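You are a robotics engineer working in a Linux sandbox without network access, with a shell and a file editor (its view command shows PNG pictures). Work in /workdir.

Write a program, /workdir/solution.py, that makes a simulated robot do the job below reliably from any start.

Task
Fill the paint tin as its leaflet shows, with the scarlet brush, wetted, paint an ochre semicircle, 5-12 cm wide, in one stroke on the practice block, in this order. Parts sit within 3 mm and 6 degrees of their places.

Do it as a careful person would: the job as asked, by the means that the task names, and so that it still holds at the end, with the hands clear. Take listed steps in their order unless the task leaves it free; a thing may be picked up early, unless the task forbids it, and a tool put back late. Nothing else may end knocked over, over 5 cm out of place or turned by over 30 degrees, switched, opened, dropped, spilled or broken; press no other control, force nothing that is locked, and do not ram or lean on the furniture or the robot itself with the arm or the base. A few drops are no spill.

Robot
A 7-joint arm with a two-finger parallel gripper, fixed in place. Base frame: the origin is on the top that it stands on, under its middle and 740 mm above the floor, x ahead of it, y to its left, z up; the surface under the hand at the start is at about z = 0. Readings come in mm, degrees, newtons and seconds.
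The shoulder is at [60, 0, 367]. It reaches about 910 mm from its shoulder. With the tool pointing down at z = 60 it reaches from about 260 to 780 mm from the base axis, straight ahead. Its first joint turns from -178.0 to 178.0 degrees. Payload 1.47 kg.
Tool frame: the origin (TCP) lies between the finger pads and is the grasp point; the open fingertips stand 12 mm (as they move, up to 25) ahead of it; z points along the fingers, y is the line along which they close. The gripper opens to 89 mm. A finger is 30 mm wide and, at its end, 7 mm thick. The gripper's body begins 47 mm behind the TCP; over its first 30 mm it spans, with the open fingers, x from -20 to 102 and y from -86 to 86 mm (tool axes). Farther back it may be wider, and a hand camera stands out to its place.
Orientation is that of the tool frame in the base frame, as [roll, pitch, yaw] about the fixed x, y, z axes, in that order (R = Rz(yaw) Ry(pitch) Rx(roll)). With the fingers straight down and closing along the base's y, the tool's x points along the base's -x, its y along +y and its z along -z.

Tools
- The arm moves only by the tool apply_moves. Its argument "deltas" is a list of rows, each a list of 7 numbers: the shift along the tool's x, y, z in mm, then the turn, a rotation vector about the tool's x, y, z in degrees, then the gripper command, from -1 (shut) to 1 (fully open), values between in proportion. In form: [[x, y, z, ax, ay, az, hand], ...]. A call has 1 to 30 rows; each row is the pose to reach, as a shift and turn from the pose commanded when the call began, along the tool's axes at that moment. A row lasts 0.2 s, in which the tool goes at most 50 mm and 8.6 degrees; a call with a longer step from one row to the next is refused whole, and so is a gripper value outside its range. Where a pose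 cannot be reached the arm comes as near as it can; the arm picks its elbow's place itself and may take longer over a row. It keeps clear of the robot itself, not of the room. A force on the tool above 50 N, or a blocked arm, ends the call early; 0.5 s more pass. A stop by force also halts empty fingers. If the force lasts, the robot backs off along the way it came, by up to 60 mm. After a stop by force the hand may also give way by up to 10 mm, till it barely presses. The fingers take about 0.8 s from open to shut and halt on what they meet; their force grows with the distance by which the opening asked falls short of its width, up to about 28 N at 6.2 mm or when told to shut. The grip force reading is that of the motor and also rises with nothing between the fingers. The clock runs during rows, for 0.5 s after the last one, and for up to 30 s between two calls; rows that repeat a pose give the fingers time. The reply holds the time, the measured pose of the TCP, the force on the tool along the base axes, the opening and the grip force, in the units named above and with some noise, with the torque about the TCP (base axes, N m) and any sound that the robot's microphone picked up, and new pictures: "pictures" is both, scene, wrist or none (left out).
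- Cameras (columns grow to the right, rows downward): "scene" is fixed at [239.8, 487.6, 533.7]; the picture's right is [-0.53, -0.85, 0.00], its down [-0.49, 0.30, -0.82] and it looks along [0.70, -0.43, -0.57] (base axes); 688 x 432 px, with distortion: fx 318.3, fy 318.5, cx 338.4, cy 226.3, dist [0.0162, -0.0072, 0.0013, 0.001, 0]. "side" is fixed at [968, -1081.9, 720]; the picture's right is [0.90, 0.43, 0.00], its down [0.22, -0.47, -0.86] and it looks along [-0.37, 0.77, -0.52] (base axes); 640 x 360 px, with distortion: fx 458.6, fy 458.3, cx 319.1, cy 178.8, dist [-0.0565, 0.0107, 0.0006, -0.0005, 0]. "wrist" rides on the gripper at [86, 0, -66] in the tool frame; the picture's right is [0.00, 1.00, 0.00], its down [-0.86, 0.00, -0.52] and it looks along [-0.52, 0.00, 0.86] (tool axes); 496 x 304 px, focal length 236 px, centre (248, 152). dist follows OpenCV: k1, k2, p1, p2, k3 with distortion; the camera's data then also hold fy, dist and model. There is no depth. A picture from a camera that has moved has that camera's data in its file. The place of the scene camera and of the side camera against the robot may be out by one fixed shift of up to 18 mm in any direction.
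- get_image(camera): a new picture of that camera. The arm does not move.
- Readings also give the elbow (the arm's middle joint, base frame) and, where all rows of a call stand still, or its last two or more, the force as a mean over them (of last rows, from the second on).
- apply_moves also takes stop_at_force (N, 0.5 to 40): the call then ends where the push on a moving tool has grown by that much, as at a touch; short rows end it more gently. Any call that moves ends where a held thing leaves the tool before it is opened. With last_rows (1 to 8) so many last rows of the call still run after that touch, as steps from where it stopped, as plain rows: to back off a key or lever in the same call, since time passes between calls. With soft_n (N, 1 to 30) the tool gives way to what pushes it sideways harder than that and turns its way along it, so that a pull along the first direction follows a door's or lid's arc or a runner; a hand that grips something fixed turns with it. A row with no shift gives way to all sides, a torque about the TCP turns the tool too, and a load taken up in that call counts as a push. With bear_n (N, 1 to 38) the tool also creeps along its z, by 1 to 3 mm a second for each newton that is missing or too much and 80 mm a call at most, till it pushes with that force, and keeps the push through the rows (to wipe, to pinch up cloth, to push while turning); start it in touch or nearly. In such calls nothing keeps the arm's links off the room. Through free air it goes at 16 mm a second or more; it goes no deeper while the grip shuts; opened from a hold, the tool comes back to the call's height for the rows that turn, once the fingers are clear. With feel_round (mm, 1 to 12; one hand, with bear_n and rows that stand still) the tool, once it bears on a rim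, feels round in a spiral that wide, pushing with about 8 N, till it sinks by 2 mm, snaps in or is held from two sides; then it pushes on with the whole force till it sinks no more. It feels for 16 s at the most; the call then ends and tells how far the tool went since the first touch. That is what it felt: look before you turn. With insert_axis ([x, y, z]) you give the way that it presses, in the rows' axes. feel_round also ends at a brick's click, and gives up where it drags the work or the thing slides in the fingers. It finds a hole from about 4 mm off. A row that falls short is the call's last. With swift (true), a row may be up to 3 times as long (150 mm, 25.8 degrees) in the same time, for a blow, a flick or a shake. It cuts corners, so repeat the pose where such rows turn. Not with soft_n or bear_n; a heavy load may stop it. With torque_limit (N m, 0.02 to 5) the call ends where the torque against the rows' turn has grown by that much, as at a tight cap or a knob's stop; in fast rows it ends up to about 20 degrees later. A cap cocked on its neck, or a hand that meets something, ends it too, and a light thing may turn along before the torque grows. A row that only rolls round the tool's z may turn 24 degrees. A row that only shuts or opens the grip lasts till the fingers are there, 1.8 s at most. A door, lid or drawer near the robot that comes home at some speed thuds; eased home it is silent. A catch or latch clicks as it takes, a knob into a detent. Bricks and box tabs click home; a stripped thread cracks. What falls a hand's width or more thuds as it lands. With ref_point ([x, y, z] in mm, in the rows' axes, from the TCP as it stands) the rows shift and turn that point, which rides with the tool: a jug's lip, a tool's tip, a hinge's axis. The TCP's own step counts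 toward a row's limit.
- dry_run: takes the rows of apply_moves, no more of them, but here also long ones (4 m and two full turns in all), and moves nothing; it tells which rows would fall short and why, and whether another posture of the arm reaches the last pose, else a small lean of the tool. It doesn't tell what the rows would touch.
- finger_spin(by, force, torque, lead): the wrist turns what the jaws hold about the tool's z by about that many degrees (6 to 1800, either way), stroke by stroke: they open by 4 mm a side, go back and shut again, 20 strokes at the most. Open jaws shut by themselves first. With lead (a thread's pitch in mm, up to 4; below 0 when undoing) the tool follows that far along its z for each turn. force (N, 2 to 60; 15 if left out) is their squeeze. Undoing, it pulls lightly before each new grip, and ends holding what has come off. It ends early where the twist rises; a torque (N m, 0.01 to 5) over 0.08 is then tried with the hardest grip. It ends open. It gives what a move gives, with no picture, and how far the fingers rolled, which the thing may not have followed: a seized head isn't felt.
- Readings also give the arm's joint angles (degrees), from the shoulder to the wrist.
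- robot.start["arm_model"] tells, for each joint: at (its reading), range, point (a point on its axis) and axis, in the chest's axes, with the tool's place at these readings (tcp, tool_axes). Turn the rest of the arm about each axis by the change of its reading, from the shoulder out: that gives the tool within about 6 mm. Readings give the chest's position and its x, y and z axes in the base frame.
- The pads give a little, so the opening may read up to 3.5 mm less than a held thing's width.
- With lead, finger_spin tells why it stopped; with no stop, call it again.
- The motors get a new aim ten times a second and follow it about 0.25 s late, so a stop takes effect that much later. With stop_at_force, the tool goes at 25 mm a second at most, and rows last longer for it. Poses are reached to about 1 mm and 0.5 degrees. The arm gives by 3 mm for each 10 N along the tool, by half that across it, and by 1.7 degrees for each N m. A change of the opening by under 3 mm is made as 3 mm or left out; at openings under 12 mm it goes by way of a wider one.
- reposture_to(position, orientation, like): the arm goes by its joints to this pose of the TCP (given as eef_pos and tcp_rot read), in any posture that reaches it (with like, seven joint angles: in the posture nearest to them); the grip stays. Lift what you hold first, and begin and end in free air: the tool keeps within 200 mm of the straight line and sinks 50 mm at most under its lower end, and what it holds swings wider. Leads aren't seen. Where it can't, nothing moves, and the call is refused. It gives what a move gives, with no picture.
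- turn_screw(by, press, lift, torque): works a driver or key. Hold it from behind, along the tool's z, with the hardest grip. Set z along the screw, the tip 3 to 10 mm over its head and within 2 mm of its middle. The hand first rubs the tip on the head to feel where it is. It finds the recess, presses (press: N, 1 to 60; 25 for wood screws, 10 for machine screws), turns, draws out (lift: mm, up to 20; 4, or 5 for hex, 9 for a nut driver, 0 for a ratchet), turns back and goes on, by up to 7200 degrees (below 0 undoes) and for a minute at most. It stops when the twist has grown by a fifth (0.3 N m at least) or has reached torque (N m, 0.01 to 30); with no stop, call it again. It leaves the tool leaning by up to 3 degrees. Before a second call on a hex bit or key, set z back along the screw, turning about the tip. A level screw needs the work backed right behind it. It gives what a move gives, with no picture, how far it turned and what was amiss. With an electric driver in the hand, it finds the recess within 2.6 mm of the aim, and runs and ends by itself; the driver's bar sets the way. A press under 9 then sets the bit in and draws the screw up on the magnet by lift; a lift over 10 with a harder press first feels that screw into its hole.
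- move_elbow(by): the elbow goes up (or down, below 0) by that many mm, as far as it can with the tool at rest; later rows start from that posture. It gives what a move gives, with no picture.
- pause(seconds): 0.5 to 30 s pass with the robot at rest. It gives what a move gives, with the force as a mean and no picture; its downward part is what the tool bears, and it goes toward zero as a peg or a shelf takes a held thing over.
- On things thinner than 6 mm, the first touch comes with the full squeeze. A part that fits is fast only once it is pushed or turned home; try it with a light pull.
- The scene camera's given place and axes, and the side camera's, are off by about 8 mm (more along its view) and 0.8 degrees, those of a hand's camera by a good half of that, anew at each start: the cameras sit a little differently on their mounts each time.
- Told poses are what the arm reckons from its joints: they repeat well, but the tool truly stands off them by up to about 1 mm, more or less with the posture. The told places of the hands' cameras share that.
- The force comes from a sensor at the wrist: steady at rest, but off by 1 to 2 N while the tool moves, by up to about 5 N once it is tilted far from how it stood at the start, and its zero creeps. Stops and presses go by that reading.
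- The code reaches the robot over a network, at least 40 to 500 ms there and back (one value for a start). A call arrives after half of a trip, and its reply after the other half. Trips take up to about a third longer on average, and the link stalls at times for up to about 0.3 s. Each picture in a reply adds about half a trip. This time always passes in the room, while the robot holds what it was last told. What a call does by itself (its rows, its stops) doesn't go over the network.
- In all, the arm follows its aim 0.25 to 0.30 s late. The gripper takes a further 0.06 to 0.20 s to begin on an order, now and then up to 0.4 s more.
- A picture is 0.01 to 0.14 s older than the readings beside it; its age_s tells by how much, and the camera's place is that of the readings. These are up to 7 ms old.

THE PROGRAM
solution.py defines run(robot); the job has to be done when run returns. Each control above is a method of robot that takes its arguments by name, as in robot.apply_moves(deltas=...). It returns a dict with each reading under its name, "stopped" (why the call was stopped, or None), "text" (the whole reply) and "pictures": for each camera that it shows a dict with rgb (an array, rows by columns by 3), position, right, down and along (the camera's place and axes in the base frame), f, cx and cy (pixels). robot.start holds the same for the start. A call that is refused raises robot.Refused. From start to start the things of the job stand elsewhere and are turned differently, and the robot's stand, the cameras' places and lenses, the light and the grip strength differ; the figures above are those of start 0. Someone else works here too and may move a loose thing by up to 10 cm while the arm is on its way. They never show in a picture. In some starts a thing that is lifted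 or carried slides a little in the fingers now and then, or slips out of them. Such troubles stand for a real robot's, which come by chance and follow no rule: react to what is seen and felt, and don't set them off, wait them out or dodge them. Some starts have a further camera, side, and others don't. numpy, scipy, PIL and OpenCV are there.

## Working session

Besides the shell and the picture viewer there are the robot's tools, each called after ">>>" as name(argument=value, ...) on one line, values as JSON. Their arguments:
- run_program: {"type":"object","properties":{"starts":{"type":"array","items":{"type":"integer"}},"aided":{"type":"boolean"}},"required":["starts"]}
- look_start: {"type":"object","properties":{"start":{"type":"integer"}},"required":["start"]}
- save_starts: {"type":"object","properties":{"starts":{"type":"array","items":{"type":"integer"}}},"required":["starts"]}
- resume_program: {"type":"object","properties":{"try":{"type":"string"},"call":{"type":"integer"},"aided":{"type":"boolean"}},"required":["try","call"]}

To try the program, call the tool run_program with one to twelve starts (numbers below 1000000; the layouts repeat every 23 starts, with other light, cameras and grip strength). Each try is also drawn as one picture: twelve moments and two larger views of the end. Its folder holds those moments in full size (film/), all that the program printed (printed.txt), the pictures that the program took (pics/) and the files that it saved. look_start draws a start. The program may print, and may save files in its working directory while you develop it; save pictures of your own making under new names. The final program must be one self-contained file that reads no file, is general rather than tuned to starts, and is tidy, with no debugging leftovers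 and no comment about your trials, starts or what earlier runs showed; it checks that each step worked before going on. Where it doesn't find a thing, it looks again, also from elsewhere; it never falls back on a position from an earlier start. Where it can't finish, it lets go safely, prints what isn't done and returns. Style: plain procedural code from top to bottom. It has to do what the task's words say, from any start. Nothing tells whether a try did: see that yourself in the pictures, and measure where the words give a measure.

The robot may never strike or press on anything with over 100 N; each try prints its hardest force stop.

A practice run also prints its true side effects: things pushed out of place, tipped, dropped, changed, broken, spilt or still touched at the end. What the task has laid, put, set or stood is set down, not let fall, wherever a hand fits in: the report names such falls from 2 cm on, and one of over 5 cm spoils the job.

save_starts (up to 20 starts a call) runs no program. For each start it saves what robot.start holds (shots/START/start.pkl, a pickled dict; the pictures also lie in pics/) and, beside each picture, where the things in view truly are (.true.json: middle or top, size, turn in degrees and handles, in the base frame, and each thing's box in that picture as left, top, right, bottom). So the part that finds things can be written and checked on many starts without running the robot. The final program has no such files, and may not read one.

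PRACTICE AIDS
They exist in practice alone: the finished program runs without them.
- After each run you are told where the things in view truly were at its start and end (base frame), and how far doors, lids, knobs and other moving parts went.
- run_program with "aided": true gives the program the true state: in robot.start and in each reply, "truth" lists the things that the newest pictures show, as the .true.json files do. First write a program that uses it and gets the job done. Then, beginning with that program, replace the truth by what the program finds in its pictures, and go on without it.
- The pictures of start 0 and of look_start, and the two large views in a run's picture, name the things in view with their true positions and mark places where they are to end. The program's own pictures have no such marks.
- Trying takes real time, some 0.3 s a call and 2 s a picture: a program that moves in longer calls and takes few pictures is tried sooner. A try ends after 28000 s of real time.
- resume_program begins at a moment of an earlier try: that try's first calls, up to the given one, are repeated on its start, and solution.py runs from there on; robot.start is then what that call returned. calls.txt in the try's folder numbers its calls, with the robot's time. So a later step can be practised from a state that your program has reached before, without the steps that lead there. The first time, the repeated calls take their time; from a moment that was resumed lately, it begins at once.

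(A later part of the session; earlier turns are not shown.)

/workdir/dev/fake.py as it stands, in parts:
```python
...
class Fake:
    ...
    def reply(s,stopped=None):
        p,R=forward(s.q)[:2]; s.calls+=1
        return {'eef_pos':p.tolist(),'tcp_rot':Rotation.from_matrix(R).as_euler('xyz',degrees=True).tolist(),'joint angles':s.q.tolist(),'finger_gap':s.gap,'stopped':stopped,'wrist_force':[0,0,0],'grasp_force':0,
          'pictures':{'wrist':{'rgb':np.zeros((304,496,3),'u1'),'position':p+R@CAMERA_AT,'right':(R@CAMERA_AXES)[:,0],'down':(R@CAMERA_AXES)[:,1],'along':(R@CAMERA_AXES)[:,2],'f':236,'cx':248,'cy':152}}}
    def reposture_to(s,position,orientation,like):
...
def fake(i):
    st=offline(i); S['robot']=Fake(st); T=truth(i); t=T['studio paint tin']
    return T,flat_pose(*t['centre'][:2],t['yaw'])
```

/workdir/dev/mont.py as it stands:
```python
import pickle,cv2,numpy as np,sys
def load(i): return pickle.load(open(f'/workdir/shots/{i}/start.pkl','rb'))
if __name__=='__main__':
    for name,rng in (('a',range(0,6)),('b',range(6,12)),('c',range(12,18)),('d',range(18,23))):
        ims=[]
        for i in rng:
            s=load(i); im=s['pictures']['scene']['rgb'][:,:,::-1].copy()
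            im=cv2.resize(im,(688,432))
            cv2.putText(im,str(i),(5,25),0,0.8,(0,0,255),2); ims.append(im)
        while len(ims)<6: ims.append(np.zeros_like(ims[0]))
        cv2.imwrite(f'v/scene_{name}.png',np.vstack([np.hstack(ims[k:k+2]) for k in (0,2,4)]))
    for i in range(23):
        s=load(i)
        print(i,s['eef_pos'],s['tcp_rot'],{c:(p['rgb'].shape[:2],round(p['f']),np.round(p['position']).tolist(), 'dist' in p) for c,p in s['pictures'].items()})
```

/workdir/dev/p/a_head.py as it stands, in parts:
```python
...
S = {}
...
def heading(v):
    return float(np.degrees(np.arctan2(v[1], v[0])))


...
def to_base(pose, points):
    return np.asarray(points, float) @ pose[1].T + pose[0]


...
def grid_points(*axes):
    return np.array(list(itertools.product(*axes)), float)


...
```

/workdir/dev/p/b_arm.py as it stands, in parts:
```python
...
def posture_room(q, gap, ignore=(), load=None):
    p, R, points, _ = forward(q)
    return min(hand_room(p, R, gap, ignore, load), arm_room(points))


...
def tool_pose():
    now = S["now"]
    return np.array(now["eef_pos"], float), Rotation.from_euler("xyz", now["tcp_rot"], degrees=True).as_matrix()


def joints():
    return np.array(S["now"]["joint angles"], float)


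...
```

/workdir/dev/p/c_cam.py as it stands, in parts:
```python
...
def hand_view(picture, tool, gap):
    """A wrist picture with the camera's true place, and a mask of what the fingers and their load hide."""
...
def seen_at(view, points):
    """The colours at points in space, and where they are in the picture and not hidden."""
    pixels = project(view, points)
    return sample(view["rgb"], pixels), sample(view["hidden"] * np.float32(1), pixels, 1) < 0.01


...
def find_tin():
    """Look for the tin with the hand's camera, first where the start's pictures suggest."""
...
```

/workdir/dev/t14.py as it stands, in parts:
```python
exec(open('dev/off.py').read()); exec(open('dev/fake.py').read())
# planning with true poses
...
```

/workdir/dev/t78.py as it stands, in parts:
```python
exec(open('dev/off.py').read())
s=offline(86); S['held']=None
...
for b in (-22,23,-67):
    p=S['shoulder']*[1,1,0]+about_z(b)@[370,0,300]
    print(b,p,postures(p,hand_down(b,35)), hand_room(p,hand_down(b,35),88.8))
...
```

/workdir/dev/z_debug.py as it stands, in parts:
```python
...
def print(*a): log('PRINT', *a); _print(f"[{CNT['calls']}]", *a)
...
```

>>> save_starts(starts=[200,201,202,203,204,205,206,207,208,209,210,211,212,213,214,215,216,217,218,219])

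```text
shots/200: start.pkl, pics/000_scene.true.json, pics/000_wrist.true.json, pics/000_side.true.json
shots/201: start.pkl, pics/000_scene.true.json, pics/000_wrist.true.json, pics/000_side.true.json
shots/202: start.pkl, pics/000_scene.true.json, pics/000_wrist.true.json, pics/000_side.true.json
shots/203: start.pkl, pics/000_scene.true.json, pics/000_wrist.true.json, pics/000_side.true.json
shots/204: start.pkl, pics/000_scene.true.json, pics/000_wrist.true.json, pics/000_side.true.json
shots/205: start.pkl, pics/000_scene.true.json, pics/000_wrist.true.json, pics/000_side.true.json
shots/206: start.pkl, pics/000_scene.true.json, pics/000_wrist.true.json, pics/000_side.true.json
shots/207: start.pkl, pics/000_scene.true.json, pics/000_wrist.true.json, pics/000_side.true.json
shots/208: start.pkl, pics/000_scene.true.json, pics/000_wrist.true.json, pics/000_side.true.json
shots/209: start.pkl, pics/000_scene.true.json, pics/000_wrist.true.json, pics/000_side.true.json
shots/210: start.pkl, pics/000_scene.true.json, pics/000_wrist.true.json, pics/000_side.true.json
shots/211: start.pkl, pics/000_scene.true.json, pics/000_wrist.true.json, pics/000_side.true.json
shots/212: start.pkl, pics/000_scene.true.json, pics/000_wrist.true.json, pics/000_side.true.json
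shots/213: start.pkl, pics/000_scene.true.json, pics/000_wrist.true.json, pics/000_side.true.json
shots/214: start.pkl, pics/000_scene.true.json, pics/000_wrist.true.json, pics/000_side.true.json
shots/215: start.pkl, pics/000_scene.true.json, pics/000_wrist.true.json, pics/000_side.true.json
shots/216: start.pkl, pics/000_scene.true.json, pics/000_wrist.true.json, pics/000_side.true.json
shots/217: start.pkl, pics/000_scene.true.json, pics/000_wrist.true.json, pics/000_side.true.json
shots/218: start.pkl, pics/000_scene.true.json, pics/000_wrist.true.json, pics/000_side.true.json
shots/219: start.pkl, pics/000_scene.true.json, pics/000_wrist.true.json, pics/000_side.true.json
```

>>> save_starts(starts=[220,221,222,224,225,229,230,231,232,237,242,247,248,252,253,254,255,260,265,270])

```text
shots/220: start.pkl, pics/000_scene.true.json, pics/000_wrist.true.json, pics/000_side.true.json
shots/221: start.pkl, pics/000_scene.true.json, pics/000_wrist.true.json, pics/000_side.true.json
shots/222: start.pkl, pics/000_scene.true.json, pics/000_wrist.true.json, pics/000_side.true.json
shots/224: start.pkl, pics/000_scene.true.json, pics/000_wrist.true.json, pics/000_side.true.json
shots/225: start.pkl, pics/000_scene.true.json, pics/000_wrist.true.json, pics/000_side.true.json
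shots/229: start.pkl, pics/000_scene.true.json, pics/000_wrist.true.json, pics/000_side.true.json
shots/230: start.pkl, pics/000_scene.true.json, pics/000_wrist.true.json, pics/000_side.true.json
shots/231: start.pkl, pics/000_scene.true.json, pics/000_wrist.true.json, pics/000_side.true.json
shots/232: start.pkl, pics/000_scene.true.json, pics/000_wrist.true.json, pics/000_side.true.json
shots/237: start.pkl, pics/000_scene.true.json, pics/000_wrist.true.json, pics/000_side.true.json
shots/242: start.pkl, pics/000_scene.true.json, pics/000_wrist.true.json, pics/000_side.true.json
shots/247: start.pkl, pics/000_scene.true.json, pics/000_wrist.true.json, pics/000_side.true.json
shots/248: start.pkl, pics/000_scene.true.json, pics/000_wrist.true.json, pics/000_side.true.json
shots/252: start.pkl, pics/000_scene.true.json, pics/000_wrist.true.json, pics/000_side.true.json
shots/253: start.pkl, pics/000_scene.true.json, pics/000_wrist.true.json, pics/000_side.true.json
shots/254: start.pkl, pics/000_scene.true.json, pics/000_wrist.true.json, pics/000_side.true.json
shots/255: start.pkl, pics/000_scene.true.json, pics/000_wrist.true.json, pics/000_side.true.json
shots/260: start.pkl, pics/000_scene.true.json, pics/000_wrist.true.json, pics/000_side.true.json
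shots/265: start.pkl, pics/000_scene.true.json, pics/000_wrist.true.json, pics/000_side.true.json
shots/270: start.pkl, pics/000_scene.true.json, pics/000_wrist.true.json, pics/000_side.true.json
```

>>> save_starts(starts=[276,277,288,293,299,300,311,316,322,323,334,339,345,346,357,362,368,369,380,385])

```text
shots/276: start.pkl, pics/000_scene.true.json, pics/000_wrist.true.json, pics/000_side.true.json
shots/277: start.pkl, pics/000_scene.true.json, pics/000_wrist.true.json, pics/000_side.true.json
shots/288: start.pkl, pics/000_scene.true.json, pics/000_wrist.true.json, pics/000_side.true.json
shots/293: start.pkl, pics/000_scene.true.json, pics/000_wrist.true.json, pics/000_side.true.json
shots/299: start.pkl, pics/000_scene.true.json, pics/000_wrist.true.json, pics/000_side.true.json
shots/300: start.pkl, pics/000_scene.true.json, pics/000_wrist.true.json, pics/000_side.true.json
shots/311: start.pkl, pics/000_scene.true.json, pics/000_wrist.true.json, pics/000_side.true.json
shots/316: start.pkl, pics/000_scene.true.json, pics/000_wrist.true.json, pics/000_side.true.json
shots/322: start.pkl, pics/000_scene.true.json, pics/000_wrist.true.json, pics/000_side.true.json
shots/323: start.pkl, pics/000_scene.true.json, pics/000_wrist.true.json, pics/000_side.true.json
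shots/334: start.pkl, pics/000_scene.true.json, pics/000_wrist.true.json, pics/000_side.true.json
shots/339: start.pkl, pics/000_scene.true.json, pics/000_wrist.true.json, pics/000_side.true.json
shots/345: start.pkl, pics/000_scene.true.json, pics/000_wrist.true.json, pics/000_side.true.json
shots/346: start.pkl, pics/000_scene.true.json, pics/000_wrist.true.json, pics/000_side.true.json
shots/357: start.pkl, pics/000_scene.true.json, pics/000_wrist.true.json, pics/000_side.true.json
shots/362: start.pkl, pics/000_scene.true.json, pics/000_wrist.true.json, pics/000_side.true.json
shots/368: start.pkl, pics/000_scene.true.json, pics/000_wrist.true.json, pics/000_side.true.json
shots/369: start.pkl, pics/000_scene.true.json, pics/000_wrist.true.json, pics/000_side.true.json
shots/380: start.pkl, pics/000_scene.true.json, pics/000_wrist.true.json, pics/000_side.true.json
shots/385: start.pkl, pics/000_scene.true.json, pics/000_wrist.true.json, pics/000_side.true.json
```

```bash
cd /workdir && cat dev/tr.py && cat > dev/t79.py <<'EOF'
exec(open('dev/off.py').read()); exec(open('dev/fake.py').read())
import os
class Seen(Exception): pass
def look(): raise Seen()
real_plan=plan_way
def plan_way(*a):
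    r=real_plan(*a); CALLS.append(r is not None); return r
ids=[int(a) for a in sys.argv[1:]] or sorted(int(d) for d in os.listdir('shots') if d.isdigit())
for i in ids:
    T,tin=fake(i); S['held']=None; CALLS=[]; begin=joints(); t=time.time()
    try: find_tin(); res='?'
    except Seen:
        v=hand_view(S['robot'].reply()['pictures']['wrist'],tool_pose(),88.8)
        pts=to_base(tin,grid_points((-80,0,80),(-60,60,185),(18,)))
        res=f"ok sees {seen_at(v,pts)[1].mean():.2f} at {np.round(joints()).astype(int).tolist()} room {posture_room(joints(),88.8):.0f}"
    except Trouble as e: res='TROUBLE '+str(e)
    if len(CALLS)>1 or 'ok' not in res or 'sees 1.00' not in res or len(sys.argv)>1:
        print(i,i%23,np.round(begin).astype(int).tolist(),'tin bearing',round(heading(tin[0]-S['shoulder'])),res,''.join('+-'[not c] for c in CALLS),flush=True)
print('done',len(ids))
EOF
timeout 570 python3 dev/t79.py
```

```text
import json,glob,numpy as np
def truth(i):
    T={}
    for f in glob.glob(f'/workdir/shots/{i}/pics/*.true.json'):
        for t in json.load(open(f))['things']: T[t['name']]=t
    return T
if __name__=='__main__':
  for i in range(23):
    T=truth(i)
    t=T['studio paint tin']; a=np.radians(t['yaw']); R=np.array([[np.cos(a),np.sin(a)],[-np.sin(a),np.cos(a)]])
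    c=np.array(t['centre'][:2])
    print(i,len(T),'tin',t['centre'],t['yaw'],t['size'],'robot in tin frame',np.round(R@(-c)))
    for n,o in T.items():
        if 'pan' in n or 'tin' in n: continue
        print('    ',n,o['centre'],np.round(R@(np.array(o['centre'][:2])-c)),(o['yaw']-t['yaw']+180)%360-180,o['tilt'],o['size'],o['foot_top_z'],round(np.hypot(*o['centre'][:2])))
    P=[o for n,o in T.items() if 'pan' in n]
    r=[round(np.hypot(*o['centre'][:2])) for o in P]
    print('     pans r',sorted(r), 'z',sorted(set(o['centre'][2] for o in P)), 'tilt',set(o['tilt'] for o in P))
1 1 [-95, -51, 65, 124, 45, 86, 134] tin bearing 28 ok sees 1.00 at [28, -38, 0, 170, 0, 13, 0] room 76 -++
9 9 [75, -13, 6, 142, 2, 51, -100] tin bearing 61 ok sees 0.89 at [61, -38, 0, 170, 0, 13, 0] room 75 +
11 11 [-100, -51, 66, 124, 45, 85, 129] tin bearing 14 ok sees 1.00 at [14, -38, 0, 170, 0, 13, 0] room 85 -++
12 12 [-48, -7, 6, 132, 1, 56, 137] tin bearing -22 ok sees 1.00 at [-19, -38, 0, 170, 0, 13, 0] room 5 -++
16 16 [4, 7, 23, 121, -3, 53, -151] tin bearing 61 ok sees 0.89 at [62, -38, 0, 170, 0, 13, 0] room 76 +
86 17 [-102, -54, 70, 128, 50, 82, 126] tin bearing -22 TROUBLE no free way -+-
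200 16 [43, -21, 0, 147, 0, 53, -137] tin bearing 61 ok sees 0.89 at [63, -38, 0, 170, 0, 13, 0] room 77 +
204 20 [-98, -54, 74, 131, 53, 77, 130] tin bearing 18 ok sees 1.00 at [18, -38, 0, 170, 0, 13, 0] room 87 -++
205 21 [79, -4, 6, 127, 0, 57, -96] tin bearing 61 ok sees 0.89 at [61, -38, 0, 170, 0, 13, 0] room 75 +
207 0 [-60, -13, 30, 126, 7, 66, 146] tin bearing -19 ok sees 1.00 at [-19, -38, 0, 170, 0, 13, 0] room 7 -++
216 9 [93, -39, -72, 129, -40, 71, -138] tin bearing 61 ok sees 0.89 at [61, -38, 0, 170, 0, 13, 0] room 75 +
224 17 [-61, -10, 4, 128, 1, 62, 123] tin bearing -22 ok sees 1.00 at [-19, -38, 0, 170, 0, 13, 0] room 6 -++
242 12 [-106, -52, 69, 127, 48, 82, 123] tin bearing -22 TROUBLE no free way -+-
253 0 [-62, -15, 37, 130, 10, 62, 150] tin bearing -19 ok sees 1.00 at [-16, -38, 0, 170, 0, 13, 0] room 13 -++
265 12 [-74, -13, 5, 133, 1, 60, 110] tin bearing -22 ok sees 1.00 at [-18, -38, 0, 170, 0, 13, 0] room 8 -++
270 17 [-58, 0, 1, 122, 0, 58, 123] tin bearing -22 ok sees 1.00 at [-21, -38, 0, 170, 0, 13, 0] room 3 -++
288 12 [-102, -50, 66, 124, 45, 85, 128] tin bearing -22 TROUBLE no free way -+-
293 17 [-80, 44, 89, 119, -49, 69, -149] tin bearing -22 ok sees 1.00 at [-21, -38, 0, 170, 0, 13, 0] room 2 -++
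299 0 [-109, -53, 71, 128, 50, 80, 120] tin bearing -19 TROUBLE no free way -+-
316 17 [-65, -20, 4, 145, 2, 54, 118] tin bearing -22 ok sees 1.00 at [-20, -38, 0, 170, 0, 13, 0] room 3 -++
322 0 [-63, -19, 6, 148, 2, 51, 121] tin bearing -19 ok sees 1.00 at [-18, -38, 0, 170, 0, 13, 0] room 9 -++
334 12 [-60, 10, -6, 116, 1, 54, 113] tin bearing -22 ok sees 1.00 at [-19, -38, 0, 170, 0, 13, 0] room 7 -++
357 12 [-24, 5, -14, 119, 2, 56, 141] tin bearing -22 ok sees 0.89 at [7, -38, 0, 170, 0, 13, 0] room 70 +
362 17 [74, -30, -44, 138, -22, 66, -136] tin bearing -22 ok sees 0.67 at [25, -38, 0, 170, 0, 13, 0] room 79 +
380 12 [-106, -52, 69, 126, 48, 82, 123] tin bearing -22 TROUBLE no free way -+-
done 84
```

```bash
cd /workdir && cat dev/p/b_arm.py
```

```text
# ---------------------------------------------------------------- arm model

def learn_arm(start):
    model, chest = start["arm_model"], np.array(start["chest position"])
    S["arm"] = {"at": np.array(model["at"]), "range": np.array(model["range"]),
                "point": np.array(model["point"]) + chest,
                "axis": np.array([unit(a) for a in model["axis"]]),
                "tcp": np.array(model["tcp"]) + chest,
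                "tool": Rotation.from_matrix(np.array(model["tool_axes"]).T).as_matrix()}
    S["shoulder"] = S["arm"]["point"][1]


def forward(q):
    """The tool's position and rotation, and each joint's point and axis."""
    arm, R, t = S["arm"], np.eye(3), np.zeros(3)
    points, axes = np.empty((7, 3)), np.empty((7, 3))
    for i in range(7):
        points[i], axes[i] = R @ arm["point"][i] + t, R @ arm["axis"][i]
        R = R @ turn(arm["axis"][i], q[i] - arm["at"][i])
        t = points[i] - R @ arm["point"][i]
    return R @ arm["tcp"] + t, R @ arm["tool"], points, axes


def solve_near(p, R, seed, tidy=False):
    """Joint angles for a pose, from a seed; tidy also brings the elbow over the arm's plane."""
    q, weight = np.array(seed, float), np.array([0, 0, 1, 0, 0.25, 0, 0])
    for step in range(45):
        here, axes_now, points, axes = forward(q)
        error = np.r_[p - here, 200 * cv2.Rodrigues(R @ axes_now.T)[0].ravel()]
        miss = np.linalg.norm(error)
        if miss < 0.2 and (not tidy or step > 10):
            return q
        if step > 20 and miss > 15:
            return None
        J = np.r_[np.cross(axes, here - points).T, 200 * axes.T]
        change = np.degrees(J.T @ np.linalg.solve(J @ J.T + 16 * np.eye(6), error))
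        if tidy and step < 14:
            null = np.linalg.svd(J)[2][-1]
            change -= null * np.clip(0.7 * (null @ (weight * q)) / (null @ (weight * null) + 0.02), -10, 10)
        q += change * min(1.0, 25 / max(np.abs(change).max(), 1e-9))
    return None


def within_limits(q, margin=4.0):
    low, high = S["arm"]["range"].T
    return q is not None and np.all(q > low + margin) and np.all(q < high - margin) and q[3] > 28


def postures(p, R):
    """The elbow-up postures that reach a pose, the plainest first."""
    wrist = p - 247 * R[:, 2] - S["shoulder"]
    if np.linalg.norm(wrist) > 715:
        return []
    found, steep = [], R[2, 2] < -0.9
    for fifth, sixth in ((0, 30 * steep), (90, 60), (-90, 60)):
        if steep and any(abs(q[2]) < 15 for q in found):
            break
        q = np.array([heading(wrist), 25, 0, 120, fifth, sixth, 0.0])
        M = forward(q)[1].T @ R
        q[6] = np.degrees(np.arctan2(M[1, 0] - M[0, 1], M[0, 0] + M[1, 1]))
        q = solve_near(p, R, q, tidy=True)
        if q is not None:
            q[::2] = wrap(q[::2])
            if within_limits(q) and abs(q[2]) < 60 and all(np.abs(q - k).max() > 15 for k in found):
                found.append(q)
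    return sorted(found, key=awkwardness)


def awkwardness(q):
    return (0.3 * abs(q[2]) + 0.15 * abs(q[4]) + max(0, 55 - q[3]) + 2 * max(0, q[3] - 170)
            + 0.5 * max(0, abs(q[2]) - 25) + max(0, abs(q[6]) - 150) + max(0, abs(q[4]) - 150) + max(0, -q[5] - 75))


# ---------------------------------------------------------------- obstacles

def add_box(name, pose, half, margin=1.0):
    S["boxes"][name] = (np.array(pose[0], float), np.array(pose[1], float), np.array(half, float), margin)
    S["packed"] = {}


def drop_box(name):
    S["boxes"].pop(name, None)
    S["packed"] = {}


def box_between(name, frame, low, high, margin=1.0):
    low, high = np.array(low, float), np.array(high, float)
    add_box(name, (to_base(frame, (low + high) / 2), frame[1]), (high - low) / 2, margin)


def room_around(balls, ignore=()):
    """The least free distance between balls (x, y, z, radius) and the known obstacles."""
    key = tuple(ignore)
    if key not in S["packed"]:
        kept = [box for name, box in S["boxes"].items() if name not in ignore]
        S["packed"][key] = [np.array(column) for column in zip(*kept)]
    centre, axes, half, margin = S["packed"][key]
    over = np.abs((balls[None, :, :3] - centre[:, None]) @ axes) - half[:, None]
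    distance = np.linalg.norm(np.maximum(over, 0), axis=2) + np.minimum(over.max(axis=2), 0)
    return float((distance - balls[:, 3] - margin[:, None]).min())


def hand_balls(gap):
    """Balls in the tool frame that cover the hand at an opening."""
    key = round(gap)
    if key not in S["hands"]:
        tip, half = tip_ahead(key), key / 2
        side = [[x, half + y, tip - z, 0] for x in (-15, -7.5, 0, 7.5, 15)
                for y, z in ((0, 0), (7, 0), (0, 7), (7, 7), (0, 16), (13, 16), (13, 30), (0, 30))]
        side += [[x, half + 8, tip - 48, 12] for x in (-8, 8)]
        side += [[0, half * 0.85 + 26, tip - 60, 13], [0, half * 0.72 + 43, tip - 78, 14]]
        side += [[x, y, -49, 3] for x in (-23, 23) for y in (0, 25, 49)]
        side += [[0, 26, -74, 29], [0, 22, -106, 35], [0, 16, -136, 40]]
        middle = [[91, 0, -83, 24], [60, 0, -108, 14], [-42, 0, -102, 30],
                  [0, 0, -172, 52], [0, 0, -215, 46], [0, 0, -255, 48]]
        S["hands"][key] = np.r_[side, np.array(side) * [1, -1, 1, 1], middle]
    return S["hands"][key]


def hand_room(p, R, gap, ignore=(), load=None):
    balls = hand_balls(gap) if load is None else np.r_[hand_balls(gap), load]
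    return room_around(np.c_[balls[:, :3] @ R.T + p, balls[:, 3]], ignore)


def arm_room(points):
    along = np.linspace(0, 1, 5)[:, None]
    return room_around(np.c_[points[5] + along * (points[3] - points[5]), [68, 78, 72, 72, 80]], ("column",))


def posture_room(q, gap, ignore=(), load=None):
    p, R, points, _ = forward(q)
    return min(hand_room(p, R, gap, ignore, load), arm_room(points))


def posture_for(p, R, gap, ignore=(), load=None, room=0.0):
    """A posture for the pose in which hand and arm are free, or None."""
    if hand_room(p, R, gap, ignore, load) >= room:
        for q in postures(p, R):
            if arm_room(forward(q)[2]) >= 0:
                return q
    return None


def follow_poses(q, poses, gap, ignore=(), load=None, room=0.0):
    """The posture after passing through the poses from q, or None if one is blocked or out of reach."""
    for p, R in poses:
        q = solve_near(p, R, q)
        if not within_limits(q, 2) or posture_room(q, gap, ignore, load) < room:
            return None
    return q


def stand_obstacles():
    base = flat_pose(0, 0, 0)
    box_between("table", base, [-2000, -2000, -100], [2000, 2000, 0])
    box_between("stand", base, [-141, -132, 67], [141, 219, 101], 4)
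    box_between("foot", base, [-100, -100, 0], [100, 110, 70], 4)
    box_between("column", base, [-15, -75, 100], [135, 75, 470], 8)
    box_between("post", base, [-135, 140, 100], [-65, 210, 900], 8)


# ---------------------------------------------------------------- moving

def command(name, **arguments):
    try:
        reply = getattr(S["robot"], name)(**arguments)
    except S["robot"].Refused as refusal:
        raise Trouble(f"{name} was refused: {refusal}")
    S["now"] = reply
    return reply


def tool_pose():
    now = S["now"]
    return np.array(now["eef_pos"], float), Rotation.from_euler("xyz", now["tcp_rot"], degrees=True).as_matrix()


def joints():
    return np.array(S["now"]["joint angles"], float)


def opening():
    return float(S["now"]["finger_gap"])


def run_rows(poses, **options):
    """One call through the poses; tells whether something stopped it."""
    here, axes = tool_pose()
    rows = [[float(v) for v in (*(axes.T @ (p - here)), *rotation_vector(axes.T @ R), S["grip"])]
            for p, R in poses]
    return bool(command("apply_moves", deltas=rows, **options)["stopped"])


def move_to(p, R=None, step=30.0, **options):
    """Move straight to a pose; tells whether something stopped the move."""
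    while True:
        here, axes = tool_pose()
        spin = rotation_vector(axes.T @ (axes if R is None else R))
        count = int(max(1, np.ceil(np.linalg.norm(p - here) / step), np.ceil(np.linalg.norm(spin) / 7)))
        parts = [i / count for i in range(1, min(count, 29) + 1)]
        poses = [(here + (p - here) * t, axes @ turn(spin, t)) for t in parts + parts[-1:]]
        stopped = run_rows(poses, **options)
        if stopped or count <= 29:
            return stopped


def move_by(shift, step=30.0, **options):
    return move_to(tool_pose()[0] + shift, None, step, **options)


def set_opening(gap):
    S["grip"] = float(np.clip(gap / 44.5 - 1, -1, 1))
    run_rows([tool_pose()] * 2)


def way_is_free(route, gap, load):
    """Whether the straight joint moves through the postures keep off all obstacles."""
    first, last = (posture_room(q, gap, (), load) for q in (route[0], route[-1]))
    start, end = forward(route[0])[0], forward(route[-1])[0]
    for a, b in zip(route, route[1:]):
        count = int(np.ceil(np.abs((b - a) * [3, 3, 2, 2, 1, 1, 0.5]).max() / 4)) + 1
        for t in np.arange(1, count + 1) / count:
            q = a + t * (b - a)
            p = forward(q)[0]
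            need = min(7, first - 1 + 0.1 * np.linalg.norm(p - start), last - 1 + 0.1 * np.linalg.norm(p - end))
            if posture_room(q, gap, (), load) < need:
                return False
    return True


def plan_way(begin, goal, gap, load):
    """Postures from begin to goal, over the lowest of several arches that is free."""
    start, end = forward(begin)[0], forward(goal)[0]
    count = int(np.ceil(np.abs((goal - begin) * [1 / 30, 1 / 25, 1 / 45, 1 / 40, 1 / 60, 1 / 45, 1 / 165]).max()))
    for lift, pull in ((0, 0), (20, 0), (45, 0), (45, 70), (90, 0), (90, 90), (160, 60), (160, 170), (240, 220)):
        parts = [i / count for i in range(1, count)]
        route = [begin]
        for t in ([0] + parts + [1] if lift else parts):
            q = begin + t * (goal - begin)
            p, R = forward(q)[:2]
            outward = (p - S["shoulder"]) * [1, 1, 0]
            p = p - unit(outward) * np.clip(np.linalg.norm(outward) - 330, -pull, pull)
            p[2] = start[2] + t * (end[2] - start[2]) + lift
            route.append(solve_near(p, R, q))
        route.append(goal)
        if all(within_limits(q, 1) for q in route[1:]) and way_is_free(route, gap, load):
            return route[1:]
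    return None


def swing_to(q):
    """Go by the joints to a posture, or in rows along the same way if that is refused; True if it was stopped."""
    p, R = forward(q)[:2]
    try:
        return bool(command("reposture_to", position=p.tolist(), like=q.tolist(),
                            orientation=Rotation.from_matrix(R).as_euler("xyz", degrees=True).tolist())["stopped"])
    except Trouble:
        begin = joints()
        count = int(np.abs(q - begin) @ [3, 3, 2, 2, 1, 1, 1] / 7) + 3
        way = [forward(begin + t * (q - begin))[:2] for t in np.linspace(0, 1, count)]
        for first in range(0, count, 20):
            poses = way[first:first + 20]
            if run_rows(poses + poses[-1:]) or np.linalg.norm(tool_pose()[0] - poses[-1][0]) > 5:
                return True
        return False


def travel(goal):
    """Go through free air to a posture, with whatever is held."""
    begin, gap, load = joints(), opening(), S["load"]
    route = plan_way(begin, goal, gap, load)
    if route is None:
        middle = np.array([(begin[0] + goal[0]) / 2, 0, 0, 130, 0, 50, (begin[6] + goal[6]) / 2])
        legs = plan_way(begin, middle, gap, load), plan_way(middle, goal, gap, load)
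        if None in legs:
            raise Trouble("no free way")
        route = legs[0] + legs[1]
    for q in route:
        if swing_to(q):
            raise Trouble(f"the arm stopped on its way ({S['now']['stopped'] or 'it fell short'})")


def effort(q):
    return awkwardness(q) + 0.12 * np.abs((q - joints()) * [1, 1, 1, 1, 1, 1, 0.6]).max()
```

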